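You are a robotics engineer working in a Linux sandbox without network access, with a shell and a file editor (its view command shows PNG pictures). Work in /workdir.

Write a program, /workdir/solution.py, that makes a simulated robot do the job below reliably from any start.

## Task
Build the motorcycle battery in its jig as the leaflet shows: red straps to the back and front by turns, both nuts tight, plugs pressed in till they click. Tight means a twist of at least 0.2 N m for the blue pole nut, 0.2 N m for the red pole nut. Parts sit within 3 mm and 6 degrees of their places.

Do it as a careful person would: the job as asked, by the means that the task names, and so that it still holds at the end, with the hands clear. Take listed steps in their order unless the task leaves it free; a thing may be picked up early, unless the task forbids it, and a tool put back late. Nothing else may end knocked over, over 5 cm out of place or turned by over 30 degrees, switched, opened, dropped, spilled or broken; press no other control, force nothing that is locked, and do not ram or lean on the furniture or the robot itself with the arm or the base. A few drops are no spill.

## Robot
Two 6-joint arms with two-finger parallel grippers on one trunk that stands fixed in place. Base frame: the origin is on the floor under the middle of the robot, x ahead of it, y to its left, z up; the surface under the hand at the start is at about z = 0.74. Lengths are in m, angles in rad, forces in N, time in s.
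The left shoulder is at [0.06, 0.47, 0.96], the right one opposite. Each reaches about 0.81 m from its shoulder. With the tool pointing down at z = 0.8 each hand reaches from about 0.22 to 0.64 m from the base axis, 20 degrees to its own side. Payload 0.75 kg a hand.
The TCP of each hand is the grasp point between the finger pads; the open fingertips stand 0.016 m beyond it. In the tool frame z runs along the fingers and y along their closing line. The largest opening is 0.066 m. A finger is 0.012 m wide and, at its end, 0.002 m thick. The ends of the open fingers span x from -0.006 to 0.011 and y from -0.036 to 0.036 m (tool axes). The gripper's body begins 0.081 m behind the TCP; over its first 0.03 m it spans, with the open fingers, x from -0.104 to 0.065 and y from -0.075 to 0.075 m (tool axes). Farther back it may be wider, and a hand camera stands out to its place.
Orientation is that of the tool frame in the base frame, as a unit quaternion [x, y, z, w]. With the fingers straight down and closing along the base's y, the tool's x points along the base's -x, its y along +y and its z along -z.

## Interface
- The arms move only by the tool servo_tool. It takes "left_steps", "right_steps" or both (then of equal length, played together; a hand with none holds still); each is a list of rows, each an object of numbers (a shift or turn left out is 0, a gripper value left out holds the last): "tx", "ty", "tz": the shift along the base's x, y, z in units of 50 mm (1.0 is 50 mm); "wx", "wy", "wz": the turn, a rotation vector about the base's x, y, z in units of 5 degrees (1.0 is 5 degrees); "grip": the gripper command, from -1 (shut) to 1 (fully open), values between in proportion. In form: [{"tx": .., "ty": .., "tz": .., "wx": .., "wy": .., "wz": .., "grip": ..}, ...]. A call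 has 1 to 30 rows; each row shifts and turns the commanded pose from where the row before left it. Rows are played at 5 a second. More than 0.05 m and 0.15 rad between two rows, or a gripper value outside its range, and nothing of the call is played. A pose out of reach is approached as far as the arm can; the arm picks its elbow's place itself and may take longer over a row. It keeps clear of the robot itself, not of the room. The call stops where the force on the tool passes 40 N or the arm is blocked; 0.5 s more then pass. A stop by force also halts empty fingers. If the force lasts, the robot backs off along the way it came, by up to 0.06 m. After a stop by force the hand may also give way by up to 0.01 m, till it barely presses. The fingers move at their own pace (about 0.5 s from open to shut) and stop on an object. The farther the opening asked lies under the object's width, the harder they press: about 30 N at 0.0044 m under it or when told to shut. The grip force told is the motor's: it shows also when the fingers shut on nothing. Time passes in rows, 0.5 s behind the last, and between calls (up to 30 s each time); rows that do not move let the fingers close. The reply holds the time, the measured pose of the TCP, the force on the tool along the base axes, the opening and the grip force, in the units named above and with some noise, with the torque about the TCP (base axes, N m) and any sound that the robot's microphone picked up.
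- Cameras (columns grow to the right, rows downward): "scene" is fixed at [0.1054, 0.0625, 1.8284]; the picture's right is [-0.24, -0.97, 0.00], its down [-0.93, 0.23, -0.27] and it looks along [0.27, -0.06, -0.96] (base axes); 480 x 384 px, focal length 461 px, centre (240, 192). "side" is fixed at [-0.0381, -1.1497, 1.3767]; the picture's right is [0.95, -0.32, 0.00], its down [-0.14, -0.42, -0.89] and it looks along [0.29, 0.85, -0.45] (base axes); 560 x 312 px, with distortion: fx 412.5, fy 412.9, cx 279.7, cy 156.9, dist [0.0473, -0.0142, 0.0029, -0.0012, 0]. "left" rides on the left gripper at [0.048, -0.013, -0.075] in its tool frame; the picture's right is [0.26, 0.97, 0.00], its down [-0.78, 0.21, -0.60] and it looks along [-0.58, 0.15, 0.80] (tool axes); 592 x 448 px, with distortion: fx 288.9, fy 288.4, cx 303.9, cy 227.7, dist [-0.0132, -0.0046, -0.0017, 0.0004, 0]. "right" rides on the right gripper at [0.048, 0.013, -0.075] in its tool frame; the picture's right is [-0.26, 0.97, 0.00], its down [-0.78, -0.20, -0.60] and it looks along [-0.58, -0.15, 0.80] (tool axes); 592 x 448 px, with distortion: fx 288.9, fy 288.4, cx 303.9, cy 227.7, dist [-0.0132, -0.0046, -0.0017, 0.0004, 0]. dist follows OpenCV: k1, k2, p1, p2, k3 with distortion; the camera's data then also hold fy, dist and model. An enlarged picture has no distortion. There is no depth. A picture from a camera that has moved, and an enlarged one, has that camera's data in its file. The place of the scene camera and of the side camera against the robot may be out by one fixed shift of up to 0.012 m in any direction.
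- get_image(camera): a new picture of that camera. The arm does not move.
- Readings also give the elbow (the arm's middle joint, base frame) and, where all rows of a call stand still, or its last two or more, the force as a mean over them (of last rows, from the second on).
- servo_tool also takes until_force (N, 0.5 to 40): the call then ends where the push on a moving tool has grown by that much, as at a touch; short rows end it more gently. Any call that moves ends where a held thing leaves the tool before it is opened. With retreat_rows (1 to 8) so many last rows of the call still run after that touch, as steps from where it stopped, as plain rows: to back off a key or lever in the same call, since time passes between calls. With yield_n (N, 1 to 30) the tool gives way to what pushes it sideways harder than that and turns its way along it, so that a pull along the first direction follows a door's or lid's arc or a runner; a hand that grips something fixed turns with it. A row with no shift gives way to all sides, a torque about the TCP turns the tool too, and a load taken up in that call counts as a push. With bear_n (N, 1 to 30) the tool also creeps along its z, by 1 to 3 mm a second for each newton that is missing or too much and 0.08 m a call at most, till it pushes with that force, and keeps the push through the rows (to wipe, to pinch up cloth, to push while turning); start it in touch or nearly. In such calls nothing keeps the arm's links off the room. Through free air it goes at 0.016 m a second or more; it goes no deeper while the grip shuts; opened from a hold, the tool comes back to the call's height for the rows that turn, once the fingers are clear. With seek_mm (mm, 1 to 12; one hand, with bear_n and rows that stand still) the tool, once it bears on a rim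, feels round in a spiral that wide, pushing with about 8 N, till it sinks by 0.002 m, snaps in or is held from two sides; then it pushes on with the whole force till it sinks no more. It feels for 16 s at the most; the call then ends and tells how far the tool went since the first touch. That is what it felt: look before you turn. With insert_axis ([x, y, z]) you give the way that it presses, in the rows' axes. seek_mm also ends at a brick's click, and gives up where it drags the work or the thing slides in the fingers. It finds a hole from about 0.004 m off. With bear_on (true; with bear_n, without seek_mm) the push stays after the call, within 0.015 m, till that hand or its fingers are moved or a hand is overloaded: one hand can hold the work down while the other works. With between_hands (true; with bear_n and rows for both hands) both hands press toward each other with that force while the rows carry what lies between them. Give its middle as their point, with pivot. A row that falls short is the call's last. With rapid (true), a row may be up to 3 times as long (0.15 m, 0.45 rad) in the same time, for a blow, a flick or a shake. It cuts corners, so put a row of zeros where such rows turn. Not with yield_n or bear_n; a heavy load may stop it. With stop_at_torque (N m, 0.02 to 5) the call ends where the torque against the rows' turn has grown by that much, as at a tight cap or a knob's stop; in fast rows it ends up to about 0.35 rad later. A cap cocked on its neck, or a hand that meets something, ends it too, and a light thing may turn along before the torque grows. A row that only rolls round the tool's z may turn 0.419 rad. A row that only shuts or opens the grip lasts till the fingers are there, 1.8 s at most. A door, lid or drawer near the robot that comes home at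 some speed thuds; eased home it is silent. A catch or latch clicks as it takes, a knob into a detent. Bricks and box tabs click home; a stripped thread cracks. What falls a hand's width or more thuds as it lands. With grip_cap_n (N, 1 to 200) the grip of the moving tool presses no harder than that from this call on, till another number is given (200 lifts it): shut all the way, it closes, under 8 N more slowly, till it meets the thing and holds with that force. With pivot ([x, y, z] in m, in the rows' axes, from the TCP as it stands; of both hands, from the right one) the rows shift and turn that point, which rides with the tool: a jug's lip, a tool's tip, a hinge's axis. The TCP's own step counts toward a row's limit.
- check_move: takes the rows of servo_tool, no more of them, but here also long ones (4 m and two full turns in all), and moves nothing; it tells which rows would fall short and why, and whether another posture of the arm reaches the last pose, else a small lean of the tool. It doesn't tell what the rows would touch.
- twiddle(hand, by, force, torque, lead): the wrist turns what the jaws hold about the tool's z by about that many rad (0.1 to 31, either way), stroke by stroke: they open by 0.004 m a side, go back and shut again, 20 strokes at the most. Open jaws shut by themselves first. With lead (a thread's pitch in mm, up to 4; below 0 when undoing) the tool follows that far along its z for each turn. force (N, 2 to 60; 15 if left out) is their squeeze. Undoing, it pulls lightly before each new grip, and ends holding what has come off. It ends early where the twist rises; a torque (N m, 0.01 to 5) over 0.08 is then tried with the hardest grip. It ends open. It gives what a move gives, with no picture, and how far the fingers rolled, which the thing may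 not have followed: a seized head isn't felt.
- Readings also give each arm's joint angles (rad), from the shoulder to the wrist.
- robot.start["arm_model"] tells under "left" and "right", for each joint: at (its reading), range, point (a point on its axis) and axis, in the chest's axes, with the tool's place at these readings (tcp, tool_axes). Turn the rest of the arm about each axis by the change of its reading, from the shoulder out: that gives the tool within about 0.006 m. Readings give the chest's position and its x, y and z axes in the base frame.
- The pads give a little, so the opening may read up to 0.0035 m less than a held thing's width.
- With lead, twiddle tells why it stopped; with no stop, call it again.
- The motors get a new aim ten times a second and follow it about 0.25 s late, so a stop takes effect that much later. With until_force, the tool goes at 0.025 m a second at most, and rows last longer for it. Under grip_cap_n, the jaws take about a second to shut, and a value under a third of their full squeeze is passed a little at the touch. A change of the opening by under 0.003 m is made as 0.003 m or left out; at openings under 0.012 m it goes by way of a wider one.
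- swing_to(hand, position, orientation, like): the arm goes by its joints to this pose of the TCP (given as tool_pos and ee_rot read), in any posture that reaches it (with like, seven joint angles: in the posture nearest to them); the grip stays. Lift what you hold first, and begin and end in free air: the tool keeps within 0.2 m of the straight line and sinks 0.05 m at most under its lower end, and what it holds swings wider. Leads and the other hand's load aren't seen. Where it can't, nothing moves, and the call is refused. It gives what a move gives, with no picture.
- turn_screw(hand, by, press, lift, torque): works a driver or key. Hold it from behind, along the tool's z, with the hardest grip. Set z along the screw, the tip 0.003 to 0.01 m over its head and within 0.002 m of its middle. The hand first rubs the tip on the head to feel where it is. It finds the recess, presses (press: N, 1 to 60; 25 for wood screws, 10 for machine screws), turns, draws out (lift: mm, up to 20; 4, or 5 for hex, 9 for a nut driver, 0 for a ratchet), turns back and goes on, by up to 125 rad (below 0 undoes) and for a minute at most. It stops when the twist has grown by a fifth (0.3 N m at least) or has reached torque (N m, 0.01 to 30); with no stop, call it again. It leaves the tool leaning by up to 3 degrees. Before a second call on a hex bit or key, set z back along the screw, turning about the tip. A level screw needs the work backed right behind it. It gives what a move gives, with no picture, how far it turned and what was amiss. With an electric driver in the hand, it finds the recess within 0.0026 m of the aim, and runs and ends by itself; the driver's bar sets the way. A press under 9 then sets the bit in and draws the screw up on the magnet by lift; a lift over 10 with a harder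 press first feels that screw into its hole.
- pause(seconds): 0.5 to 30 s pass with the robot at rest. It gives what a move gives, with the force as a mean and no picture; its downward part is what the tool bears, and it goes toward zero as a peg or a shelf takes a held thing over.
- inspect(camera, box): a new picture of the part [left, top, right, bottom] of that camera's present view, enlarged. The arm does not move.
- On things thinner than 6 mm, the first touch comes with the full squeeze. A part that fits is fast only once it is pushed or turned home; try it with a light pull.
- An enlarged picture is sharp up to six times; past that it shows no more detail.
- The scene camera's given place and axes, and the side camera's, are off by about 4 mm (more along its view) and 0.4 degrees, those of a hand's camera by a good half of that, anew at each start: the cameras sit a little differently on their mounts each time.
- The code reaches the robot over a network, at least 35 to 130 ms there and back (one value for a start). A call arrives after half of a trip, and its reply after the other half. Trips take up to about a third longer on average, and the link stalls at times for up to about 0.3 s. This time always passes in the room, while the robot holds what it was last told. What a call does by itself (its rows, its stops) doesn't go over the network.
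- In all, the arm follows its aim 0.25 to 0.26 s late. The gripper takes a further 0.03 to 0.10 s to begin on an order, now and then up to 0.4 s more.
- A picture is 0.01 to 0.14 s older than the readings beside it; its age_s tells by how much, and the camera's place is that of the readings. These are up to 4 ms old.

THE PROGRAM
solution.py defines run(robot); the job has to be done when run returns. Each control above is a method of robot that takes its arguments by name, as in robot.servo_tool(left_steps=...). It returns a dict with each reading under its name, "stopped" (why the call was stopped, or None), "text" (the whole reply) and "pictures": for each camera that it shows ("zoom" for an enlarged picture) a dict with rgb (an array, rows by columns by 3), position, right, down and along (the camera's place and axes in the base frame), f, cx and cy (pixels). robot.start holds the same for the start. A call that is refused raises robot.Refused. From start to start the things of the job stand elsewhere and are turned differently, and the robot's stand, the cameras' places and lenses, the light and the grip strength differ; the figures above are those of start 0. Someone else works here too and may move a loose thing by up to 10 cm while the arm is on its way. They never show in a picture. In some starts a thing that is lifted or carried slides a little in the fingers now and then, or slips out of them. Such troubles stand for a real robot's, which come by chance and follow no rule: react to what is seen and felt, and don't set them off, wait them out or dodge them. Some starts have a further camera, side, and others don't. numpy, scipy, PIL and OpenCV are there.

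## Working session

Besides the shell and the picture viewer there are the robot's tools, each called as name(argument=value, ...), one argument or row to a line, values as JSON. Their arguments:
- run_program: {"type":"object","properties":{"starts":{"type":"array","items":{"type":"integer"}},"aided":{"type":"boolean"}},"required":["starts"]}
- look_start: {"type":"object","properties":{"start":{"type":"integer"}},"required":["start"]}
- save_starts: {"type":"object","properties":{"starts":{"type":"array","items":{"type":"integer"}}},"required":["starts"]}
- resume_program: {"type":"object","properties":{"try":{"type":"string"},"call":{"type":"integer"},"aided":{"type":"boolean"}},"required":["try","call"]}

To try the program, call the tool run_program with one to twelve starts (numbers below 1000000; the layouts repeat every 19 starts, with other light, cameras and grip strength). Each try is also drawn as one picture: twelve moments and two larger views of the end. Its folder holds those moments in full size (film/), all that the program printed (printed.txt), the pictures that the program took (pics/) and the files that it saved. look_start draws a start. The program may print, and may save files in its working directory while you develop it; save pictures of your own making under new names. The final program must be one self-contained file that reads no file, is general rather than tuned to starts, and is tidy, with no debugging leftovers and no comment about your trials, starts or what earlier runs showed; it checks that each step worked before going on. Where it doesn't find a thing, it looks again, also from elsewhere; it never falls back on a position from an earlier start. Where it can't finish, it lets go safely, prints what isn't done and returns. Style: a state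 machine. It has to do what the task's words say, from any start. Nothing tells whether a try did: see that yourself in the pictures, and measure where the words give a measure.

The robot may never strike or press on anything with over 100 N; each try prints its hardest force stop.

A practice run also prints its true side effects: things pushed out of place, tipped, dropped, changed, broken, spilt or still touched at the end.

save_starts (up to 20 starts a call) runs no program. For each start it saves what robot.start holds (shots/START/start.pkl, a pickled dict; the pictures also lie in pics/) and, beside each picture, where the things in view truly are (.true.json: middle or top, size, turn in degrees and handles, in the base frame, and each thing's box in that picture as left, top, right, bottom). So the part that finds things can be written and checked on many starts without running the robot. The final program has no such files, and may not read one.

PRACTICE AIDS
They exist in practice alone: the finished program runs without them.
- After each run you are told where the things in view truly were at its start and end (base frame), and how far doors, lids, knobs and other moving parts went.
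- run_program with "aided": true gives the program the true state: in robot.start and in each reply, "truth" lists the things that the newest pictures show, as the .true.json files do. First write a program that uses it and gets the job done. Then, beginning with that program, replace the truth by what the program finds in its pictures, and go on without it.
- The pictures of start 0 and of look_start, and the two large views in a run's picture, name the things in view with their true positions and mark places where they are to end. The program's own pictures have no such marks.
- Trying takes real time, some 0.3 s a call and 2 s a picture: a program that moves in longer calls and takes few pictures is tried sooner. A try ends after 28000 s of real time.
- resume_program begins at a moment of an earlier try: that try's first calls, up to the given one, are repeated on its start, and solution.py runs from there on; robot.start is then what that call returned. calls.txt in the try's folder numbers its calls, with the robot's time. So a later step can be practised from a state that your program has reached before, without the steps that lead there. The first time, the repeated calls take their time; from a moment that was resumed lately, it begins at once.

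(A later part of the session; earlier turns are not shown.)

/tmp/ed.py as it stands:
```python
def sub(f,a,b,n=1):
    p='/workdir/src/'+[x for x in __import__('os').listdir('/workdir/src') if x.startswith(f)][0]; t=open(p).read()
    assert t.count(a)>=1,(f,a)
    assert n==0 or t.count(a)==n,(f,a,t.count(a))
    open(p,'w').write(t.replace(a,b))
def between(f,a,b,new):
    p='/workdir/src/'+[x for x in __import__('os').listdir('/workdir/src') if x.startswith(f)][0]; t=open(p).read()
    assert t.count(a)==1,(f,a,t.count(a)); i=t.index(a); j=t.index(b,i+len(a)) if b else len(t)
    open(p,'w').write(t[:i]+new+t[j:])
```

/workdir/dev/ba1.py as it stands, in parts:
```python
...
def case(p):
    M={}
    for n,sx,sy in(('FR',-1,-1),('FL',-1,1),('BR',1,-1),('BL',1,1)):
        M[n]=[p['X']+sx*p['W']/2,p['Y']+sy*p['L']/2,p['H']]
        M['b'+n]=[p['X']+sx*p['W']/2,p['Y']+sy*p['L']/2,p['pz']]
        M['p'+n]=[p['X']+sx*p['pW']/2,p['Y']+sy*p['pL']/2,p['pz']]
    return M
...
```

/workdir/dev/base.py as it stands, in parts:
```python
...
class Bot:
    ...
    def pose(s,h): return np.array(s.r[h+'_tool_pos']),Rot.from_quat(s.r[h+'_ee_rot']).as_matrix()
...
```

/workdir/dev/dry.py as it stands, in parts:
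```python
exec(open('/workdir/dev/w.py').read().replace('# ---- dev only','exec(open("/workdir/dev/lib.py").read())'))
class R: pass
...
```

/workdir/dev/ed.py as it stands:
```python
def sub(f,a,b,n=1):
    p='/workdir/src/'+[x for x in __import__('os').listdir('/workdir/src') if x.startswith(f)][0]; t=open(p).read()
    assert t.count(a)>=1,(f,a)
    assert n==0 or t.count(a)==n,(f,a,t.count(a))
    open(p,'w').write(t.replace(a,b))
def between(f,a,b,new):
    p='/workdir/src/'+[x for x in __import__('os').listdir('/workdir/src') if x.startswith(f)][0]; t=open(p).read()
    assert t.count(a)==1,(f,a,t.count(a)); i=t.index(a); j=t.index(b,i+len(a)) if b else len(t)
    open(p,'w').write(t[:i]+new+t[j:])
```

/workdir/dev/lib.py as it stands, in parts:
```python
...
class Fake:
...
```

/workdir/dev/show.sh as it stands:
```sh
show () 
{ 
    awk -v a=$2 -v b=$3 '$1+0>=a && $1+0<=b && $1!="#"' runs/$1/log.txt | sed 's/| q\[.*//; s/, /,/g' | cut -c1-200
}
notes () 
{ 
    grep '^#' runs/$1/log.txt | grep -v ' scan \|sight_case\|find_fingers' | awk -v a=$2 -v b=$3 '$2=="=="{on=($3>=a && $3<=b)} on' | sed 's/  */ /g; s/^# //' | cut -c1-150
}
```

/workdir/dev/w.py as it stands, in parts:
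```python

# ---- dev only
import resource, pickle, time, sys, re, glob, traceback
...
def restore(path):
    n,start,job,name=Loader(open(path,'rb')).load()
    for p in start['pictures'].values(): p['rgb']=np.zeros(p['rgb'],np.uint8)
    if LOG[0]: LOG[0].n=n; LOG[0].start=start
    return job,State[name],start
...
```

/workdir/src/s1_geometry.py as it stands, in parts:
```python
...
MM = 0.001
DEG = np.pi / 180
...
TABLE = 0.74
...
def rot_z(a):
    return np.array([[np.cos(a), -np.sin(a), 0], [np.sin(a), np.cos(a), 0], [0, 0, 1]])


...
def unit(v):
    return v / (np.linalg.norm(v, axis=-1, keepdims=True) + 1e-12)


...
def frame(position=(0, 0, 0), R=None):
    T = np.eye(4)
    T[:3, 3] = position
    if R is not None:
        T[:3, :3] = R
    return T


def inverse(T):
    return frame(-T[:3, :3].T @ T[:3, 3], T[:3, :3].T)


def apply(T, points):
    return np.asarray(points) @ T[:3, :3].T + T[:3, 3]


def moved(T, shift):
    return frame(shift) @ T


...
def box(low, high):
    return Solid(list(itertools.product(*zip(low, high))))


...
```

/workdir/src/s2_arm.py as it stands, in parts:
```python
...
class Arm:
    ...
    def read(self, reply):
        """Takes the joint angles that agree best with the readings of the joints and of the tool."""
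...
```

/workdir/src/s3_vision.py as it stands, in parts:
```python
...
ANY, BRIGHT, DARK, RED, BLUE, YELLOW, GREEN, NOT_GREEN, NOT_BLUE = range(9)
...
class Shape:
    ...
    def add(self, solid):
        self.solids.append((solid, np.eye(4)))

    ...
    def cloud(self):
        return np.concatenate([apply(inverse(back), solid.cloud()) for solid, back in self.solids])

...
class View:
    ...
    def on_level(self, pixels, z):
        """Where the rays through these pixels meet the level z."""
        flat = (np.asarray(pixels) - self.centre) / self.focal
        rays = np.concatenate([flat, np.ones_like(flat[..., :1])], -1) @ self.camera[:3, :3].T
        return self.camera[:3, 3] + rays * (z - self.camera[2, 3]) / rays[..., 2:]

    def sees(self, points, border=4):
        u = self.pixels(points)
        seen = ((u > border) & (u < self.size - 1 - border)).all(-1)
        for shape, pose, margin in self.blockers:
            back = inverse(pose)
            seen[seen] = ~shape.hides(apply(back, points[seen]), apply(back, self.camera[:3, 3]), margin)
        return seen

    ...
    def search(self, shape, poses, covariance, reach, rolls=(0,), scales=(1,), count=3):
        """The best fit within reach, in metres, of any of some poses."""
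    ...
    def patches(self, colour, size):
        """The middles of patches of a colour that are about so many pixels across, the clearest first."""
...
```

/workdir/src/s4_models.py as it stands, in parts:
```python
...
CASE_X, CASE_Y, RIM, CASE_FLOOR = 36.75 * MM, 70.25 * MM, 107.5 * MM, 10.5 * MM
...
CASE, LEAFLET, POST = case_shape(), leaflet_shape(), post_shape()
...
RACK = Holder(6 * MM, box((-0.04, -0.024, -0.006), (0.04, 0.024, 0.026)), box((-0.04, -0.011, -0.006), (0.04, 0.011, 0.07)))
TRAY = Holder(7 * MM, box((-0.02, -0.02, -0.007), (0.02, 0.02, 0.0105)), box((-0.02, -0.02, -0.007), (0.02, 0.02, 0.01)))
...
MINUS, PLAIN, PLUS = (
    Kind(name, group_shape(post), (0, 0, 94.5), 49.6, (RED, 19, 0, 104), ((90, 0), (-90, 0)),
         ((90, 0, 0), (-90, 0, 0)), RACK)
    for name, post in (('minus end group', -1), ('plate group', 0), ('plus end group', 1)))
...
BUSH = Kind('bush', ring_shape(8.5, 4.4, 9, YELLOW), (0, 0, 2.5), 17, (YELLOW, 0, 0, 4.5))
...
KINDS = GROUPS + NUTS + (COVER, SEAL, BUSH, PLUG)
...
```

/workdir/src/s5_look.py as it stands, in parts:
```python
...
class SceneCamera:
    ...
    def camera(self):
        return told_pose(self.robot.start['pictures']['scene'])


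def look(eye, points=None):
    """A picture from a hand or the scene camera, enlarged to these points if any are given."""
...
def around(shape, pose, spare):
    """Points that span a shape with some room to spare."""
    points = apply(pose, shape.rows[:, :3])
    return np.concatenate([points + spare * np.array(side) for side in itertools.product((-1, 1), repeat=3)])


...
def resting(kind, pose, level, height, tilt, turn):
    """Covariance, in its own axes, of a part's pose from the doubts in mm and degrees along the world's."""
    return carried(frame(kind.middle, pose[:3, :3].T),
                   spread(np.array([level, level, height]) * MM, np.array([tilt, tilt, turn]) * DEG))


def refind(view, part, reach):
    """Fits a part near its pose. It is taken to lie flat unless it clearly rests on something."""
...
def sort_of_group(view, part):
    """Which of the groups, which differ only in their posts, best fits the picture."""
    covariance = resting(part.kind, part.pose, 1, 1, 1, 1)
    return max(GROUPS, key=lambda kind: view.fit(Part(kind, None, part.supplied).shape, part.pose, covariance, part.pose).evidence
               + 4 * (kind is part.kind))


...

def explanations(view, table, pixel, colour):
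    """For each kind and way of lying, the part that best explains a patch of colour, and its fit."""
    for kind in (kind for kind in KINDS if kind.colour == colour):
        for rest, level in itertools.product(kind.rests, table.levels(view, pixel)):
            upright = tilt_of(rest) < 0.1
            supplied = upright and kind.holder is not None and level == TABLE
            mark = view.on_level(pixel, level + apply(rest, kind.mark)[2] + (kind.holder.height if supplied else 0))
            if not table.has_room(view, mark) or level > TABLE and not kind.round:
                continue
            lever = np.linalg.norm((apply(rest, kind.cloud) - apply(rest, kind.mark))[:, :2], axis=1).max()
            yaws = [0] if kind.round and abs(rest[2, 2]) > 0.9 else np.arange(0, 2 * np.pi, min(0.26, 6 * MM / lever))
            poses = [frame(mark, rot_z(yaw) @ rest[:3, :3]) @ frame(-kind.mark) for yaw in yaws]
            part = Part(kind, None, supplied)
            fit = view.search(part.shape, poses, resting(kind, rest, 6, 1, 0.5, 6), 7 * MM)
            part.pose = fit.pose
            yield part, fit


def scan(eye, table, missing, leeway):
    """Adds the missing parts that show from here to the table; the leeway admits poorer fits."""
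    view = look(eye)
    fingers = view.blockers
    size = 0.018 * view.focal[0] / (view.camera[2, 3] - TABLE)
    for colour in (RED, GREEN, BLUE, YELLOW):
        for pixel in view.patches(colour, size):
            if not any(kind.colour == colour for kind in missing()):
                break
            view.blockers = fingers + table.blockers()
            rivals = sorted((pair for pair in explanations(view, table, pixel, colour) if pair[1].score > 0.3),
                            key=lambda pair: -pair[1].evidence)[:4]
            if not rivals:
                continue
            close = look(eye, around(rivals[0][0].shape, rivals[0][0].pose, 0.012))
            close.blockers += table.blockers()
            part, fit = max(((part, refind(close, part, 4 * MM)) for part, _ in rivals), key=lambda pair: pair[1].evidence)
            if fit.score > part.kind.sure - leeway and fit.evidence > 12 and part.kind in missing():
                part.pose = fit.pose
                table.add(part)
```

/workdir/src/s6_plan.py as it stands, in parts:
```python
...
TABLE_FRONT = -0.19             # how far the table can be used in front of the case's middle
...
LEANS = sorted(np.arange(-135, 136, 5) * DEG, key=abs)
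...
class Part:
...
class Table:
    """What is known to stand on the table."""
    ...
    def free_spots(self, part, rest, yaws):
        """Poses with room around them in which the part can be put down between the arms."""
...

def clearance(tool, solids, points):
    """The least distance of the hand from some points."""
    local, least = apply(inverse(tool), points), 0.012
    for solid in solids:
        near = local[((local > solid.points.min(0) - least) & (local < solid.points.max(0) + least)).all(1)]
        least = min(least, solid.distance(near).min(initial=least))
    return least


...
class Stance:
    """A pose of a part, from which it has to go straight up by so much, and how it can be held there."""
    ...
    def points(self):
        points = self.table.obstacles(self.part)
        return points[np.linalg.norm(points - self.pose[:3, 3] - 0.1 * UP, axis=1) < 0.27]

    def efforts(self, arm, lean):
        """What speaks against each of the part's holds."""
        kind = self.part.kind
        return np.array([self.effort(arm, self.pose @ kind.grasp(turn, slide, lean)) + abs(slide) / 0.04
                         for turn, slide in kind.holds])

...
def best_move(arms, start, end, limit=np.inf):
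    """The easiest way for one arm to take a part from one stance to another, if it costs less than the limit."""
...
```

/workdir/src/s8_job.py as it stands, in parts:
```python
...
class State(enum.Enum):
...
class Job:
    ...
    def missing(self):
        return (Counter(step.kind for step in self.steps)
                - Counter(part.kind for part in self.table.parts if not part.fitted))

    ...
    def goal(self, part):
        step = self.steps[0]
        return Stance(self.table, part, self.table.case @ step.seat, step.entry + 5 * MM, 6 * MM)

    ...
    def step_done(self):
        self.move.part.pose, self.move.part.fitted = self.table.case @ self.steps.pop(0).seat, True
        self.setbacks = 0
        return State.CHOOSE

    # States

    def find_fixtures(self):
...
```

```bash
cd /workdir; cat dev/fs.py; . dev/show.sh; notes 028_start9 94 230 | grep -v '^==\|^move' | head -30; ls runs/028_start16/film runs/028_start16/pics | head -40
```

```text
import sys,cv2,numpy as np
# fs.py cols scale run:idx,idx run:idx..
n=int(sys.argv[1]); k=float(sys.argv[2]); T=[]
for a in sys.argv[3:]:
    run,idx=a.split(':')
    for i in idx.split(','):
        rng=range(int(i.split('-')[0]),int(i.split('-')[-1])+1)
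        for j in rng:
            im=cv2.imread('/workdir/runs/%s/f%03d.jpg'%(run,j))
            if im is not None: T.append(cv2.resize(im,(int(592*k),int(448*k)),interpolation=cv2.INTER_AREA))
while len(T)%n: T.append(T[0]*0)
cv2.imwrite('/workdir/pics/s.png',np.vstack([np.hstack(T[i:i+n]) for i in range(0,len(T),n)]))
168 pick minus end group 0.55 39 [ 0.9 2.2 -0.9 0.2 0.3 0.7] true [0.44, 0.352, 0.816] tilt 0 off [ 2. 10. -1.]
169 pick minus end group 0.55 40 [ 0.8 2.3 -1. 0.2 0.3 0.6] true [0.44, 0.352, 0.816] tilt 0 off [ 2. 10. -1.]
reach_down True [-1.1 -0.4 -1. ]
170 inspect_hold minus end group 0.55 51 [ 0.5 0.3 -0.2 0.1 -0.3 -0.5] true [0.46, 0.146, 0.94] tilt 0 off [ 2. 10. -0.]
171 register 0.76 62 [-0.1 0.8 -0.4 -0.1 -0. -0.1] 
tap [-1.1 1. 80.9] aim [0. 0.] entry 97.0
push_home 1.4 False
172 check minus end group 0.73 42 [-0.2 -0.4 -0.5 -0.5 -0.1 0.2] true [0.459, 0.148, 0.822] tilt 0 off [ 2. 10. -2.]
173 pick plate group 0.55 25 [ 1.6 0.6 -0. -0.1 -0.3 0.5] true [0.44, 0.28, 0.8] tilt 0 off [ 1. 8. -1.]
174 pick plate group 0.58 27 [ 1.9 0.4 0.1 -0.2 -0.5 0.6] true [0.44, 0.28, 0.8] tilt 0 off [ 1. 8. -1.]
reach_down True [ 0.2 -0.7 -0.7]
175 inspect_hold plate group 0.50 30 [ 0.2 0.9 -0.5 0.8 -0. -0.3] true [0.461, 0.102, 0.924] tilt 1 off [ 1. 9. -1.]
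176 register 0.75 43 [ 0. 0.4 0.1 -0.1 -0.2 0.1] 
tap [ 0.6 -1. 85.3] aim [0. 0.] entry 97.0
push_home 2.2 False
177 check plate group 0.58 15 [-0.3 0.5 1.2 1.1 0.8 0.2] true [0.461, 0.1, 0.806] tilt 0 off [ 0. 11. -0.]
178 pick plate group 0.46 15 [ 1.8 0.6 -0.6 -0.3 -0.1 0.4] true [0.44, 0.316, 0.8] tilt 0 off [ 2. 8. -1.]
179 pick plate group 0.56 25 [ 1.6 -2.3 0.2 -2.3 0. 0.1] true [0.44, 0.316, 0.8] tilt 0 off [2. 7. 0.]
reach_down True [-0.9 -0.8 -1.8]
180 inspect_hold plate group 0.60 44 [ 0.6 -0. -0.6 0.1 -0.3 0. ] true [0.461, 0.058, 0.925] tilt 1 off [ 1. 9. -0.]
181 register 0.75 19 [ 0.2 0.1 0.2 -0. 0.2 -0. ] 
tap [ 0.1 -0.9 85.7] aim [0. 0.] entry 97.0
push_home 1.5 False
182 check plate group 0.65 19 [-0.8 -0.4 1.7 -1. 0.9 -0.5] true [0.462, 0.056, 0.806] tilt 0 off [-1. 9. 0.]
183 pick plate group 0.45 14 [ 0.5 1.6 -0.3 0. 0.2 0.2] true [0.44, 0.388, 0.8] tilt 0 off [ 2. 9. -0.]
184 pick plate group 0.50 18 [ 0.3 3.6 -1.7 1. 0.4 0. ] true [0.44, 0.388, 0.8] tilt 0 off [ 2. 10. -2.]
reach_down True [-0.5 1.2 -0.2]
185 inspect_hold plate group 0.51 30 [-0.6 -0.6 -1.3 -0. 0.5 -0.7] true [0.459, 0.123, 0.914] tilt 1 off [ 1. 9. -0.]
186 register 0.70 80 [-0.1 0.2 -0. 0.2 0.3 0. ] 
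tap [ 0.7 -0.6 85.6] aim [0. 0.] entry 97.0
runs/028_start16/film:
00_0s.png
01_39s.png
02_85s.png
03_159s.png
04_305s.png
05_450s.png
06_696s.png
07_868s.png
08_1029s.png
09_1220s.png
10_1391s.png
11_1541s.png

runs/028_start16/pics:
000_left.json
000_left.png
000_right.json
000_right.png
000_scene.json
000_scene.png
000_side.json
000_side.png
004_scene.json
004_scene.png
005_zoom.json
005_zoom.png
006_scene.json
006_scene.png
009_left.json
009_left.png
010_zoom.json
010_zoom.png
013_left.json
013_left.png
014_zoom.json
014_zoom.png
018_zoom.json
018_zoom.png
019_zoom.json
```

View /workdir/runs/028_start16/film.png

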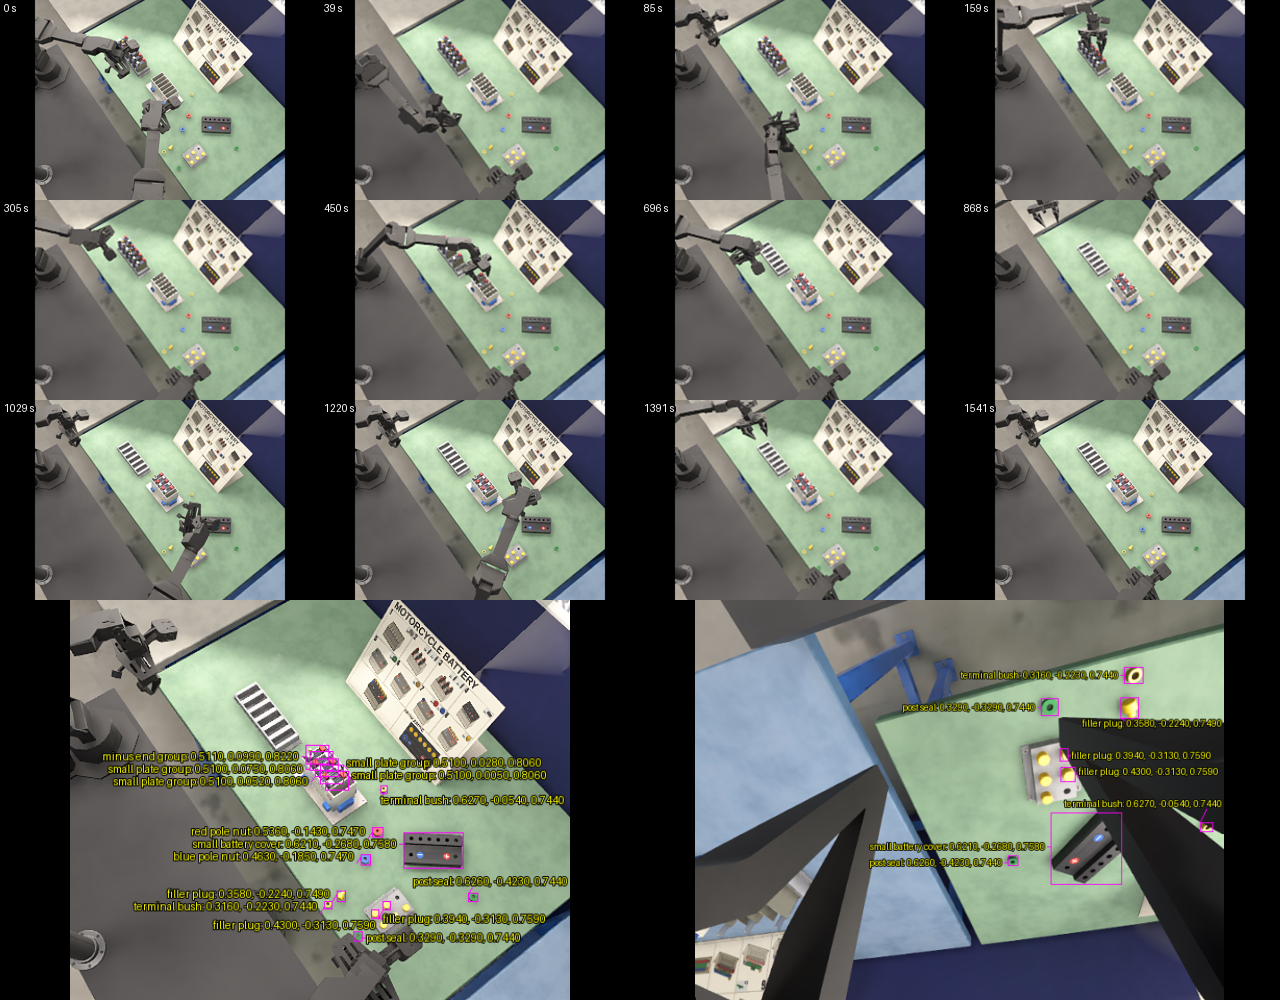

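```bash
cd /workdir; python3 dev/fs.py 3 0.7 028_start9:168,173,178,183,188,189,194,195,196; . dev/show.sh; notes 028_start9 180 230 | grep -v '^==\|^move' | cut -c1-40
```

```text
187 check plate group 0.61 11 [-0.6 0.1 
188 pick plate group 0.50 19 [ 1.1 0.5 -
189 pick plate group 0.53 22 [ 1.5 1.5 -
reach_down True [ 0.4 -0.8 -1.3]
190 inspect_hold plate group 0.51 32 [-0
191 register 0.72 24 [ 0.4 0. 0.1 -0. 0.
tap [-0.1 -0.4 87.7] aim [0. 0.] entry 9
push_home 2.0 False
192 check plate group 0.61 14 [ 0.1 -0.1
193 pick plus end group 0.60 47 [ 0.8 -1
194 pick plus end group 0.61 47 [ 0.8 -1
reach_down True [-1. -0.2 -1.9]
195 inspect_hold plus end group 0.48 35 
196 register 0.89 7 [ 0.3 0.2 -0. -0. 0.
tap [-0.3 -0. 83.5] aim [0. 0.] entry 97
push_home 1.0 False
197 check plus end group 0.68 37 [ 0.1 0
198 pick cover 0.73 68 [ 0.3 0.6 0.4 -0.
199 pick cover 0.73 69 [ 0.1 0.5 0.5 -0.
reach_down True [-1.2 -0.3 -2.4]
```

View /workdir/pics/s.png

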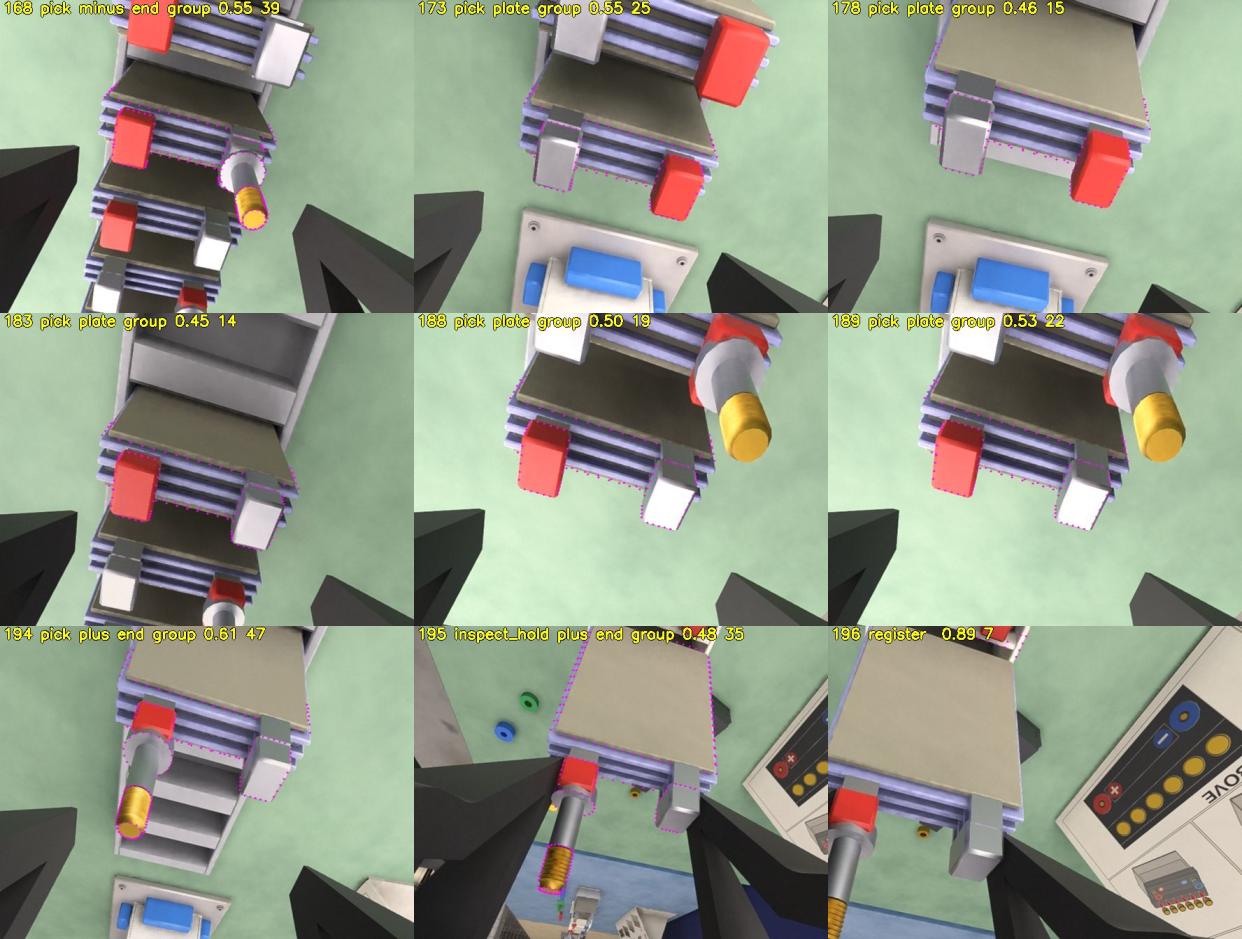

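```bash
cd /workdir; cp -r src src_old3; ls runs/028_start14/ck* | tail -8; cat > dev/off.py <<'E'
exec(open('/workdir/dev/w.py').read().replace('# ---- dev only','exec(open("/workdir/dev/lib.py").read())'))
def load(path):
    job,state,start=restore('/workdir/runs/'+path+'.pkl')
    T=Table(job.table.case,job.table.leaflet)
    for p in job.table.parts: T.add(p)
    job.table=T
    for h in job.hands: h.robot=Fake(start)
    return job
E
cat > /tmp/a.py <<'E'
exec(open('/workdir/dev/off.py').read())
job=load('028_start14/ck0412'); T=job.table
print(job.steps[0].name,[(p.kind.name,p.pose[:2,3].round(3)) for p in T.parts if not p.fitted],T.case[:3,3])
p=[p for p in T.parts if p.kind is BUSH and not p.fitted][0]
s=Stance(T,p,p.pose); g=job.goal(p)
for h in job.hands:
    print(h.name,[(round(l/DEG),round(s.efforts(h,l).min(),1),round(g.efforts(h,l).min(),1)) for l in sorted(LEANS) if min(s.efforts(h,l).min(),g.efforts(h,l).min())<99])
for sp in T.free_spots(p,np.eye(4),1):
    print(sp.pose[:2,3],best_move(job.hands,s,sp)[:4:3],best_move(job.hands,sp,g)[:4:3])
E
python3 /tmp/a.py
```

```text
runs/028_start14/ck0360.pkl
runs/028_start14/ck0373.pkl
runs/028_start14/ck0385.pkl
runs/028_start14/ck0396.pkl
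runs/028_start14/ck0412.pkl
runs/028_start14/ck0463.pkl
runs/028_start14/ck0534.pkl
runs/028_start14/ck0606.pkl
bush on the plus post [('red nut', array([ 0.434, -0.019])), ('blue nut', array([ 0.332, -0.038])), ('plug', array([ 0.455, -0.207])), ('plug', array([ 0.419, -0.241])), ('plug', array([ 0.419, -0.208])), ('plug', array([ 0.383, -0.242])), ('plug', array([ 0.383, -0.208])), ('plug', array([ 0.601, -0.314]))] [0.5011 0.1501 0.7401]Traceback (most recent call last):
  File "/tmp/a.py", line 4, in <module>
    p=[p for p in T.parts if p.kind is BUSH and not p.fitted][0]
      ~~~~~~~~~~~~~~~~~~~~~~~~~~~~~~~~~~~~~~~~~~~~~~~~~~~~~~~^^^
IndexError: list index out of range
```

```bash
cd /workdir; cat runs/028_start14/printed.txt | head; sed -i 's/ck0412/ck0396/' /tmp/a.py; python3 /tmp/a.py; grep '^#' runs/028_start14/log.txt | awk '$2=="=="{on=($3<=100)} on' | grep 'scan\|missing' | sed 's/  */ /g' | awk '$0~/ 0\.[5-9][0-9] /' | cut -c1-130 | grep -i 'bush\|plug\|missing' | head -50
```

```text
412 bush on the plus post: no way to move the part
463 bush on the plus post: no way to move the part
534 bush on the plus post: no such part is in sight
Not done: bush on the plus post, blue nut on the minus post, red nut on the plus post, plug in cell 6, plug in cell 5, plug in cell 4, plug in cell 3, plug in cell 2, plug in cell 1
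{'FIND_FIXTURES': 1, 'CALIBRATE': 1, 'SURVEY': 4, 'CHOOSE': 16, 'PICK': 12, 'FIT': 10, 'CHECK': 10, 'SET_DOWN': 2, 'FINISH': 1} 2244 s
bush on the minus post [('red nut', array([ 0.434, -0.019])), ('bush', array([0.395, 0.227])), ('blue nut', array([ 0.332, -0.038])), ('plug', array([ 0.455, -0.207])), ('plug', array([ 0.419, -0.241])), ('plug', array([ 0.419, -0.208])), ('plug', array([ 0.383, -0.242])), ('plug', array([ 0.383, -0.208])), ('bush', array([ 0.601, -0.316])), ('plug', array([ 0.601, -0.314]))] [0.5011 0.1501 0.7401]
left [(-55, np.float64(inf), np.float64(2.9)), (-50, np.float64(inf), np.float64(2.5)), (-45, np.float64(inf), np.float64(2.0)), (-40, np.float64(1.3), np.float64(1.6)), (-35, np.float64(1.0), np.float64(1.4)), (-30, np.float64(0.7), np.float64(1.2)), (-25, np.float64(0.5), np.float64(1.0)), (-20, np.float64(0.3), np.float64(0.7)), (-15, np.float64(0.2), np.float64(0.6)), (-10, np.float64(0.1), np.float64(0.5)), (-5, np.float64(0.2), np.float64(0.5)), (0, np.float64(0.7), np.float64(0.5)), (5, np.float64(0.6), np.float64(0.5)), (10, np.float64(0.1), np.float64(0.5)), (15, np.float64(0.2), np.float64(0.6)), (20, np.float64(0.3), np.float64(0.7)), (25, np.float64(0.5), np.float64(1.0)), (30, np.float64(0.7), np.float64(1.2)), (35, np.float64(1.0), np.float64(1.4)), (40, np.float64(1.3), np.float64(1.6)), (45, np.float64(1.6), np.float64(2.1)), (50, np.float64(2.0), np.float64(2.5)), (55, np.float64(3.9), np.float64(3.0))]
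right []
[ 0.368 -0.12 ] (np.float64(2.132883561926827), np.float64(0.6108652381980153)) (np.float64(2.566121435734842), np.float64(0.6108652381980153))
[0.368 0.024] (np.float64(0.17128321575502897), np.float64(0.17453292519943295)) (np.float64(0.5080759242860671), np.float64(0.08726646259971647))
[0.368 0.036] (np.float64(0.17128321575502897), np.float64(0.17453292519943295)) (np.float64(0.5000044843794659), np.float64(0.0))
[0.368 0.12 ] (np.float64(0.17128321575502897), np.float64(0.17453292519943295)) (np.float64(0.5000044843794659), np.float64(0.0))
# 035 scan bush 0.75 45 [-0.8 1.2 0.1 0. 0. -0. ] true [0.403, 0.216, 0.744] tilt 0 off [-10. 12. 1.]
# 036 scan bush 0.79 49 [-0.6 1.2 2.5 0.2 0.4 -0. ] true [0.403, 0.216, 0.744] tilt 0 off [-10. 12. 3.]
# 040 scan plug 0.76 22 [ 0.1 1. -1.7 1.8 6.3 0. ] true [0.394, -0.213, 0.759] tilt 0 off [ -1. 441. -9.]
# 061 scan plug 0.58 21 [-2.4 -1.4 -0.1 -0. -0. 1.9] true [0.466, -0.213, 0.759] tilt 0 off [ 20. -39. -10.]
# 062 scan plug 0.62 24 [-2.2 -1.9 -1. -1.1 -1.1 1.3] true [0.466, -0.213, 0.759] tilt 0 off [ 21. -39. -12.]
# 069 scan plug 0.74 26 [-2.4 -2.2 -0.2 -0.1 0. -0. ] true [0.466, -0.213, 0.759] tilt 0 off [-11. 6. -0.]
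# 070 scan plug 0.76 27 [-2.3 -2.6 -1.4 -0.1 0.5 0. ] true [0.466, -0.213, 0.759] tilt 0 off [-11. 6. -1.]
# 076 scan plug 0.55 17 [-3.2 -0.6 7.4 4.6 1.9 -0. ] true [0.466, -0.213, 0.759] tilt 0 off [-10. 2. 1.]
# 077 scan plug 0.74 26 [-2.4 -2.2 -0.2 -0. 0.1 0. ] true [0.43, -0.213, 0.759] tilt 0 off [-11. -28. -0.]
# 078 scan plug 0.79 29 [-2.5 -2.7 -1.6 0.3 0.5 0. ] true [0.43, -0.213, 0.759] tilt 0 off [-11. -29. -2.]
# 085 scan plug 0.78 28 [-2.1 -3.2 -0. -0. 0. 0. ] true [0.43, -0.213, 0.759] tilt 0 off [-11. 5. 0.]
# 086 scan plug 0.79 29 [-2.1 -3.4 -0.6 0.3 0.2 0. ] true [0.43, -0.213, 0.759] tilt 0 off [-11. 5. -1.]
# 093 scan plug 0.79 29 [-1.9 -3. -0. 0. 0. 0. ] true [0.394, -0.213, 0.759] tilt 0 off [-11. -29. 0.]
# 094 scan plug 0.81 30 [-2. -3.1 -0.5 0.4 0.2 0. ] true [0.394, -0.213, 0.759] tilt 0 off [-11. -29. -0.]
# 101 scan plug 0.78 28 [-2. -3.3 0.1 0. 0. 0. ] true [0.394, -0.213, 0.759] tilt 0 off [-11. 5. 0.]
# 102 scan plug 0.78 28 [-2.1 -3.2 0.4 -0.1 0.4 0. ] true [0.394, -0.213, 0.759] tilt 0 off [-11. 5. 0.]
# 147 scan plug 0.59 23 [-1.1 -0.7 -0.2 -0.1 -0.1 1.4] true [0.466, -0.213, 0.759] tilt 0 off [ 24. -36. -10.]
# 148 scan plug 0.66 29 [-0.9 -0.6 -0.3 -1.3 -1.2 1.9] true [0.466, -0.213, 0.759] tilt 0 off [ 24. -36. -11.]
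# 155 scan bush 0.91 62 [-1.2 -0.7 -0.2 -0.1 -0.2 0. ] true [0.609, -0.325, 0.744] tilt 0 off [-8. 9. 0.]
# 156 scan bush 0.94 65 [-0.6 -0.9 -1.2 -0.2 -1.3 0. ] true [0.609, -0.325, 0.744] tilt 0 off [-8. 9. -1.]
# 203 scan plug 0.59 23 [-0.8 -0.6 0. 0.1 0.1 1.7] true [0.466, -0.213, 0.759] tilt 0 off [ 21. -36. -10.]
# 204 scan plug 0.61 24 [-0.8 -0.7 -0.6 0.7 0.6 1.7] true [0.466, -0.213, 0.759] tilt 0 off [ 21. -37. -11.]
# 213 scan plug 0.61 10 [-1.4 -2.2 -0.1 -0. 0. -0. ] true [0.43, -0.213, 0.759] tilt 0 off [-11. 9. 0.]
# 214 scan plug 0.68 19 [-1.3 -2.3 0.9 -0.5 0.8 -0. ] true [0.43, -0.213, 0.759] tilt 0 off [-11. 9. 1.]
# 215 scan plug 0.59 22 [-1.2 -1.1 0. 0.1 0.1 1.5] true [0.466, -0.213, 0.759] tilt 0 off [ 21. -37. -10.]
# 216 scan plug 0.62 25 [-1.2 -1.2 -1. 0.9 0.9 1.6] true [0.466, -0.213, 0.759] tilt 0 off [ 21. -37. -11.]
# 235 scan plug 0.57 16 [-0.6 -1.3 0. -0. 0. -0. ] true [0.466, -0.213, 0.759] tilt 0 off [138. -98. -0.]
# 236 scan plug 0.80 30 [-2.7 -4.5 -1. -7.2 4.6 -0. ] true [0.466, -0.213, 0.759] tilt 0 off [136. -99. -1.]
```

```bash
cd /workdir; python3 dev/fs.py 3 0.7 028_start14:40,62,148,204,216,236; python3 - <<'E'
import json,glob
for n in (3,14,16):
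    for t in json.load(open(glob.glob(f'/workdir/shots/{n}/pics/*scene.true.json')[0])):
        if 'plug' in t['name'] and t['tilt']>3: print(n,t)
E
```

```text
Traceback (most recent call last):
  File "<stdin>", line 4, in <module>
TypeError: string indices must be integers, not 'str'
```

View /workdir/pics/s.png

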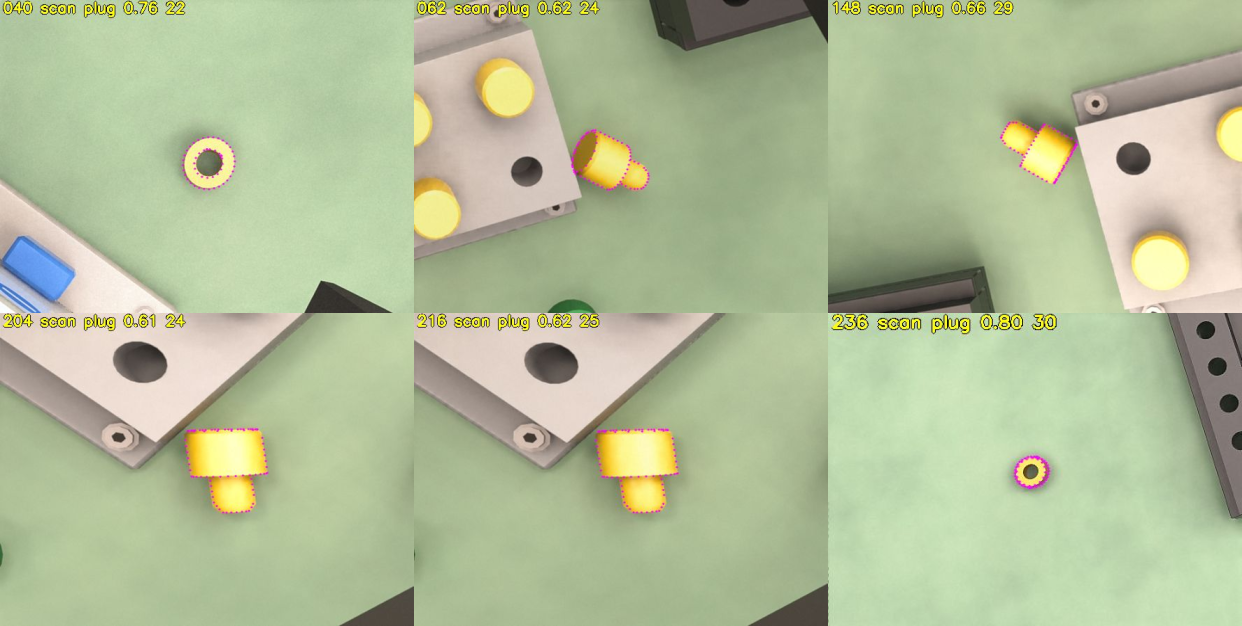

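```bash
cd /workdir; python3 - <<'E'
import json,glob,pickle
for n in range(19):
    d=json.load(open(glob.glob(f'/workdir/shots/{n}/pics/*scene.true.json')[0]))
    if n==0: print(d.keys(), str(d)[:600])
    T=[v for v in d.values() if isinstance(v,list)][0]
    names={}
    for f in glob.glob(f'/workdir/shots/{n}/pics/*.true.json'):
        for t in [v for v in json.load(open(f)).values() if isinstance(v,list)][0]: names[(t['name'],tuple(t['centre']))]=t
    print(n,len(names),[(t['name'],t['centre'],t['tilt'],t['yaw']) for t in names.values() if t['tilt']>3])
E
```

```text
dict_keys(['time_s', 'things']) {'time_s': 0.0, 'things': [{'name': 'minus end group', 'centre': [0.39, 0.302, 0.816], 'size': [0.018, 0.066, 0.141], 'yaw': -90.0, 'tilt': 0, 'foot_top_z': [0.746, 0.887], 'box': [92, 206, 114, 240]}, {'name': 'small plate group', 'centre': [0.39, 0.41, 0.8], 'size': [0.018, 0.066, 0.108], 'yaw': -90.0, 'tilt': 0, 'foot_top_z': [0.746, 0.854], 'box': [42, 217, 68, 252]}, {'name': 'small plate group', 'centre': [0.39, 0.23, 0.8], 'size': [0.018, 0.066, 0.108], 'yaw': -90.0, 'tilt': 0, 'foot_top_z': [0.746, 0.854], 'box': [125, 199, 141, 221]}, {'name': 'small plate group', 'centre': [0.39, 0.3
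0 16 []
1 16 []
2 16 []
3 16 []
4 16 []
5 16 []
6 16 []
7 16 []
8 16 []
9 16 []
10 16 []
11 16 []
12 16 []
13 16 []
14 16 []
15 16 []
16 16 [('filler plug', [0.358, -0.224, 0.749], 90, 12.0)]
17 16 []
18 16 []
```

```bash
cd /workdir; cat > /tmp/e.py <<'E'
exec(open('/workdir/dev/ed.py').read())
between('s6','class Table:','    def blockers','''class Relief:
    """The height of what stands on the table, widened by a margin."""

    CELL, CORNER, SIZE = 3 * MM, np.array([0.0, -0.75]), np.array([300, 500])

    def __init__(self, points, margin=0.0):
        heights = np.full(self.SIZE, TABLE)
        np.maximum.at(heights, self.cells(points), points[:, 2])
        size = 2 * round(margin / self.CELL) + 1
        self.heights = cv2.dilate(heights, cv2.getStructuringElement(cv2.MORPH_ELLIPSE, (size, size)))

    def cells(self, points):
        return tuple(np.moveaxis(np.clip((points[..., :2] - self.CORNER) / self.CELL, 0, self.SIZE - 1).astype(int), -1, 0))

    def headroom(self, points):
        return (points[:, 2] - self.heights[self.cells(points)]).min()


class Table:
    """What is known to stand on the table."""

    def __init__(self, case, leaflet):
        self.case, self.leaflet = case, leaflet
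        self.parts = []
        walls = CASE.cloud()
        walls = np.r_[walls[walls[:, 2] < RIM - MM], CASE.rows[:, :3]]
        self.fixed = np.r_[apply(case, walls), apply(leaflet, LEAFLET.solids[0][0].cloud(6 * MM))]
        self.pockets = {}           # for each holder, the corners of those of its pockets in which parts were found
        self.holders = {}           # and points all over it

    def add(self, part):
        self.parts.append(part)
        holder = part.kind.holder
        if part.supplied:
            self.pockets[holder] = self.pockets.get(holder, []) + [part.pose[:3, 3]]
            feet = apply(inverse(self.case), self.pockets[holder])
            block = box(feet.min(0) + holder.solid.points.min(0), feet.max(0) + holder.solid.points.max(0))
            self.holders[holder] = apply(self.case, block.cloud())

    def obstacles(self, but):
        return np.concatenate([self.fixed, *self.holders.values()]
                              + [apply(part.pose, part.kind.cloud) for part in self.parts if part is not but])

''')
E
grep -n "supplied" src/*.py | cut -c1-170
```

```text
src/s4_models.py:150:# What a part is supplied in: its foot's height there, and about that foot the holder and what hides the part.
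src/s4_models.py:179:        self.holder, self.supplied = holder, Shape((shape, np.eye(4)))
src/s4_models.py:181:            self.supplied.add(holder.screen)
src/s4_models.py:182:        shape.spin = self.supplied.spin = spin * DEG if self.round else None
src/s5_look.py:60:    return max(GROUPS, key=lambda kind: view.fit(Part(kind, None, part.supplied).shape, part.pose, covariance, part.pose).evidence
src/s5_look.py:159:            supplied = upright and kind.holder is not None and level == TABLE
src/s5_look.py:160:            mark = view.on_level(pixel, level + apply(rest, kind.mark)[2] + (kind.holder.height if supplied else 0))
src/s5_look.py:166:            part = Part(kind, None, supplied)
src/s6_plan.py:21:    def __init__(self, kind, pose, supplied=False):
src/s6_plan.py:22:        self.kind, self.pose, self.supplied = kind, pose, supplied
src/s6_plan.py:28:        return self.kind.supplied if self.supplied else self.kind.shape
src/s6_plan.py:43:        if part.supplied:
src/s7_skills.py:135:        self.part, part.supplied = part, False
```

```bash
cd /workdir; cat > /tmp/e.py <<'E'
exec(open('/workdir/dev/ed.py').read())
between('s6','class Table:','def clearance','''class Relief:
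    """The height of what stands on the table, widened by a margin."""

    CELL, CORNER, SIZE = 3 * MM, np.array([0.0, -0.75]), np.array([300, 500])

    def __init__(self, points, margin):
        heights = np.full(self.SIZE, TABLE)
        np.maximum.at(heights, self.cells(points), points[:, 2])
        size = 2 * round(margin / self.CELL) + 1
        self.heights = cv2.dilate(heights, cv2.getStructuringElement(cv2.MORPH_ELLIPSE, (size, size)))

    def cells(self, points):
        return tuple(np.moveaxis(np.clip((points[..., :2] - self.CORNER) / self.CELL, 0, self.SIZE - 1).astype(int), -1, 0))

    def headroom(self, points):
        return points[:, 2] - self.heights[self.cells(points)]

    def level(self, view, pixel):
        """The height of the surface on which a small thing that shows at a pixel would lie."""
        ray = view.on_level(pixel, np.arange(TABLE + 0.15, TABLE, -2 * MM)[:, None])
        return self.heights[self.cells(ray[np.argmax(self.headroom(ray) < 6 * MM)])]


class Table:
    """What is known to stand on the table."""

    def __init__(self, case, leaflet):
        self.case, self.leaflet = case, leaflet
        self.parts = []
        walls = CASE.cloud()
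        walls = np.r_[walls[walls[:, 2] < RIM - MM], CASE.rows[:, :3]]
        self.fixed = np.r_[apply(case, walls), apply(leaflet, LEAFLET.solids[0][0].cloud(6 * MM))]
        self.pockets = None

    def place_holders(self):
        """The rack and the tray are grids of pockets, which are told from the parts that stand in them."""
        self.pockets = []
        for holder in (RACK, TRAY):
            feet = [apply(inverse(self.case), part.pose[:3, 3]) for part in self.parts
                    if part.supplied and part.kind.holder is holder]
            for a, b in itertools.product(feet, feet):
                foot = apply(self.case, (a[0], b[1], holder.height))
                if np.linalg.norm(a - b) < 0.06 and not self.has_pocket(holder, foot):
                    self.pockets.append((holder, foot))
                    self.fixed = np.r_[self.fixed, apply(frame(foot, self.case[:3, :3]), holder.solid.cloud())]

    def has_pocket(self, holder, foot):
        if self.pockets is None:
            return holder is not None
        return any(holder is other and np.linalg.norm((foot - place)[:2]) < 0.012 for other, place in self.pockets)

    def obstacles(self, but=None):
        return np.concatenate([self.fixed] + [apply(part.pose, part.kind.cloud)
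                                              for part in self.parts if part is not but])

    def blockers(self, but=()):
        """The shapes that may hide others, but for some parts or shapes."""
        things = [(part.kind.shape, part.pose) for part in self.parts if part not in but]
        return [(shape, pose, 0.3 * MM) for shape, pose in things + [(CASE, self.case), (LEAFLET, self.leaflet)]
                if shape not in but]

    def explains(self, view, pixel, colour):
        """Whether a patch of colour is that of a part that is known already."""
        marks = np.reshape([apply(part.pose, part.kind.mark) for part in self.parts if part.kind.colour == colour], (-1, 3))
        return (np.linalg.norm(view.on_level(pixel, marks[:, 2:]) - marks, axis=1) < 0.012).any()

    def free_spots(self, part, rest, yaws):
        """Poses with room around them in which the part can be put down between the arms."""
        relief = Relief(self.obstacles(part), 3 * MM)
        free = relief.heights == TABLE
        free[:int(max(0.22, self.case[0, 3] + TABLE_FRONT) / relief.CELL)] = False
        room = distance_transform_edt(free) * relief.CELL
        places = np.array(list(itertools.product(np.arange(0.26, 0.66, 0.012), np.arange(-0.3, 0.3, 0.012))))
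        for yaw in np.arange(yaws) * 2 * np.pi / yaws:
            pose = frame(R=rot_z(yaw)) @ rest
            footprint = np.unique(np.round(apply(pose, part.kind.cloud)[:, :2] / (8 * MM)), axis=0) * 8 * MM
            gap = room[relief.cells(places[:, None] + footprint)].min(1)
            for y in (-0.12, -0.04, 0.04, 0.12):
                best = np.argmax(np.where(gap > 0.012, np.minimum(gap, 0.06), -1)
                                 - 0.2 * np.linalg.norm(places - (0.32, y), axis=1))
                if gap[best] > 0.012:
                    yield Stance(self, part, moved(pose, (*places[best], TABLE)))


''')
between('s5','def explanations','def scan','''def explanations(view, table, pixel, colour, level):
    """For each kind and way of lying, the part that best explains a patch of colour, and its fit."""
    for kind in (kind for kind in KINDS if kind.colour == colour and kind not in (MINUS, PLUS)):
        for rest, height in itertools.product(kind.rests, {TABLE, level if kind.round else TABLE}):
            over = apply(rest, kind.mark)[2]
            supplied = (rest is kind.rests[0] and height == TABLE and kind.holder is not None
                        and table.has_pocket(kind.holder, view.on_level(pixel, TABLE + kind.holder.height + over), kind.mark[0]))
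            mark = view.on_level(pixel, height + over + (kind.holder.height if supplied else 0))
            if not in_plain_view(view, mark):
                continue
            lever = np.linalg.norm((apply(rest, kind.cloud) - apply(rest, kind.mark))[:, :2], axis=1).max()
            yaws = [0] if kind.round and abs(rest[2, 2]) > 0.9 else np.arange(0, 2 * np.pi, min(0.26, 6 * MM / lever))
            poses = [frame(mark, rot_z(yaw) @ rest[:3, :3]) @ frame(-kind.mark) for yaw in yaws]
            part = Part(kind, None, supplied)
            fit = view.search(part.shape, poses, resting(kind, rest, 6, 1, 0.5, 6), 7 * MM)
            part.pose = fit.pose
            yield part, fit


def in_plain_view(view, point):
    return (0.15 < point[0] < 0.85 and abs(point[1]) < 0.7 and unit(view.camera[:3, 3] - point)[2] > 0.45
            and view.sees(point[None] + 3 * MM * np.r_[np.eye(3)[:2], -np.eye(3)[:2]], 8).all())


''')
between('s5','def scan',None,'''def scan(eye, table, missing, leeway):
    """Adds the missing parts that show from here to the table; the leeway admits poorer fits."""
    view = look(eye)
    fingers, relief = view.blockers, Relief(table.obstacles(), 3 * MM)
    size = 0.018 * view.focal[0] / (view.camera[2, 3] - TABLE)
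    for colour in (RED, GREEN, BLUE, YELLOW):
        for pixel in view.patches(colour, size):
            if not any(kind.colour == colour for kind in missing()):
                break
            if table.explains(view, pixel, colour):
                continue
            view.blockers = fingers + table.blockers()
            found = explanations(view, table, pixel, colour, relief.level(view, pixel))
            rivals = [part for part, fit in sorted(found, key=lambda pair: -pair[1].evidence) if fit.score > 0.3][:4]
            if not rivals:
                continue
            close = look(eye, around(rivals[0].shape, rivals[0].pose, 0.04 if rivals[0].kind is PLAIN else 0.012))
            close.blockers += table.blockers()
            part, fit = max(((part, refind(close, part, 4 * MM)) for part in rivals), key=lambda pair: pair[1].evidence)
            part.pose = fit.pose
            if part.kind is PLAIN:
                part.kind = sort_of_group(close, part)
            if fit.score > part.kind.sure - leeway and fit.evidence > 12 and part.kind in missing():
                table.parts.append(part)
''')
sub('s6','''    def has_pocket(self, holder, foot):
        if self.pockets is None:
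            return holder is not None
        return any(holder is other and np.linalg.norm((foot - place)[:2]) < 0.012 for other, place in self.pockets)
''','''    def has_pocket(self, holder, point, aside=0.0):
        """Whether a pocket lies about so far aside of a point; at first any point may have one."""
        return self.pockets is None or any(holder is other and np.linalg.norm((point - foot)[:2]) < aside + 0.012
                                           for other, foot in self.pockets)
''')
sub('s8','''                break
        return State.CHOOSE

    def choose''','''                break
        if self.table.pockets is None:
            self.table.place_holders()
        return State.CHOOSE

    def choose''')
E
python3 /tmp/e.py; grep -n "\.add(" src/s[5-8]*.py dev/w.py
```

```text
(no output)
```

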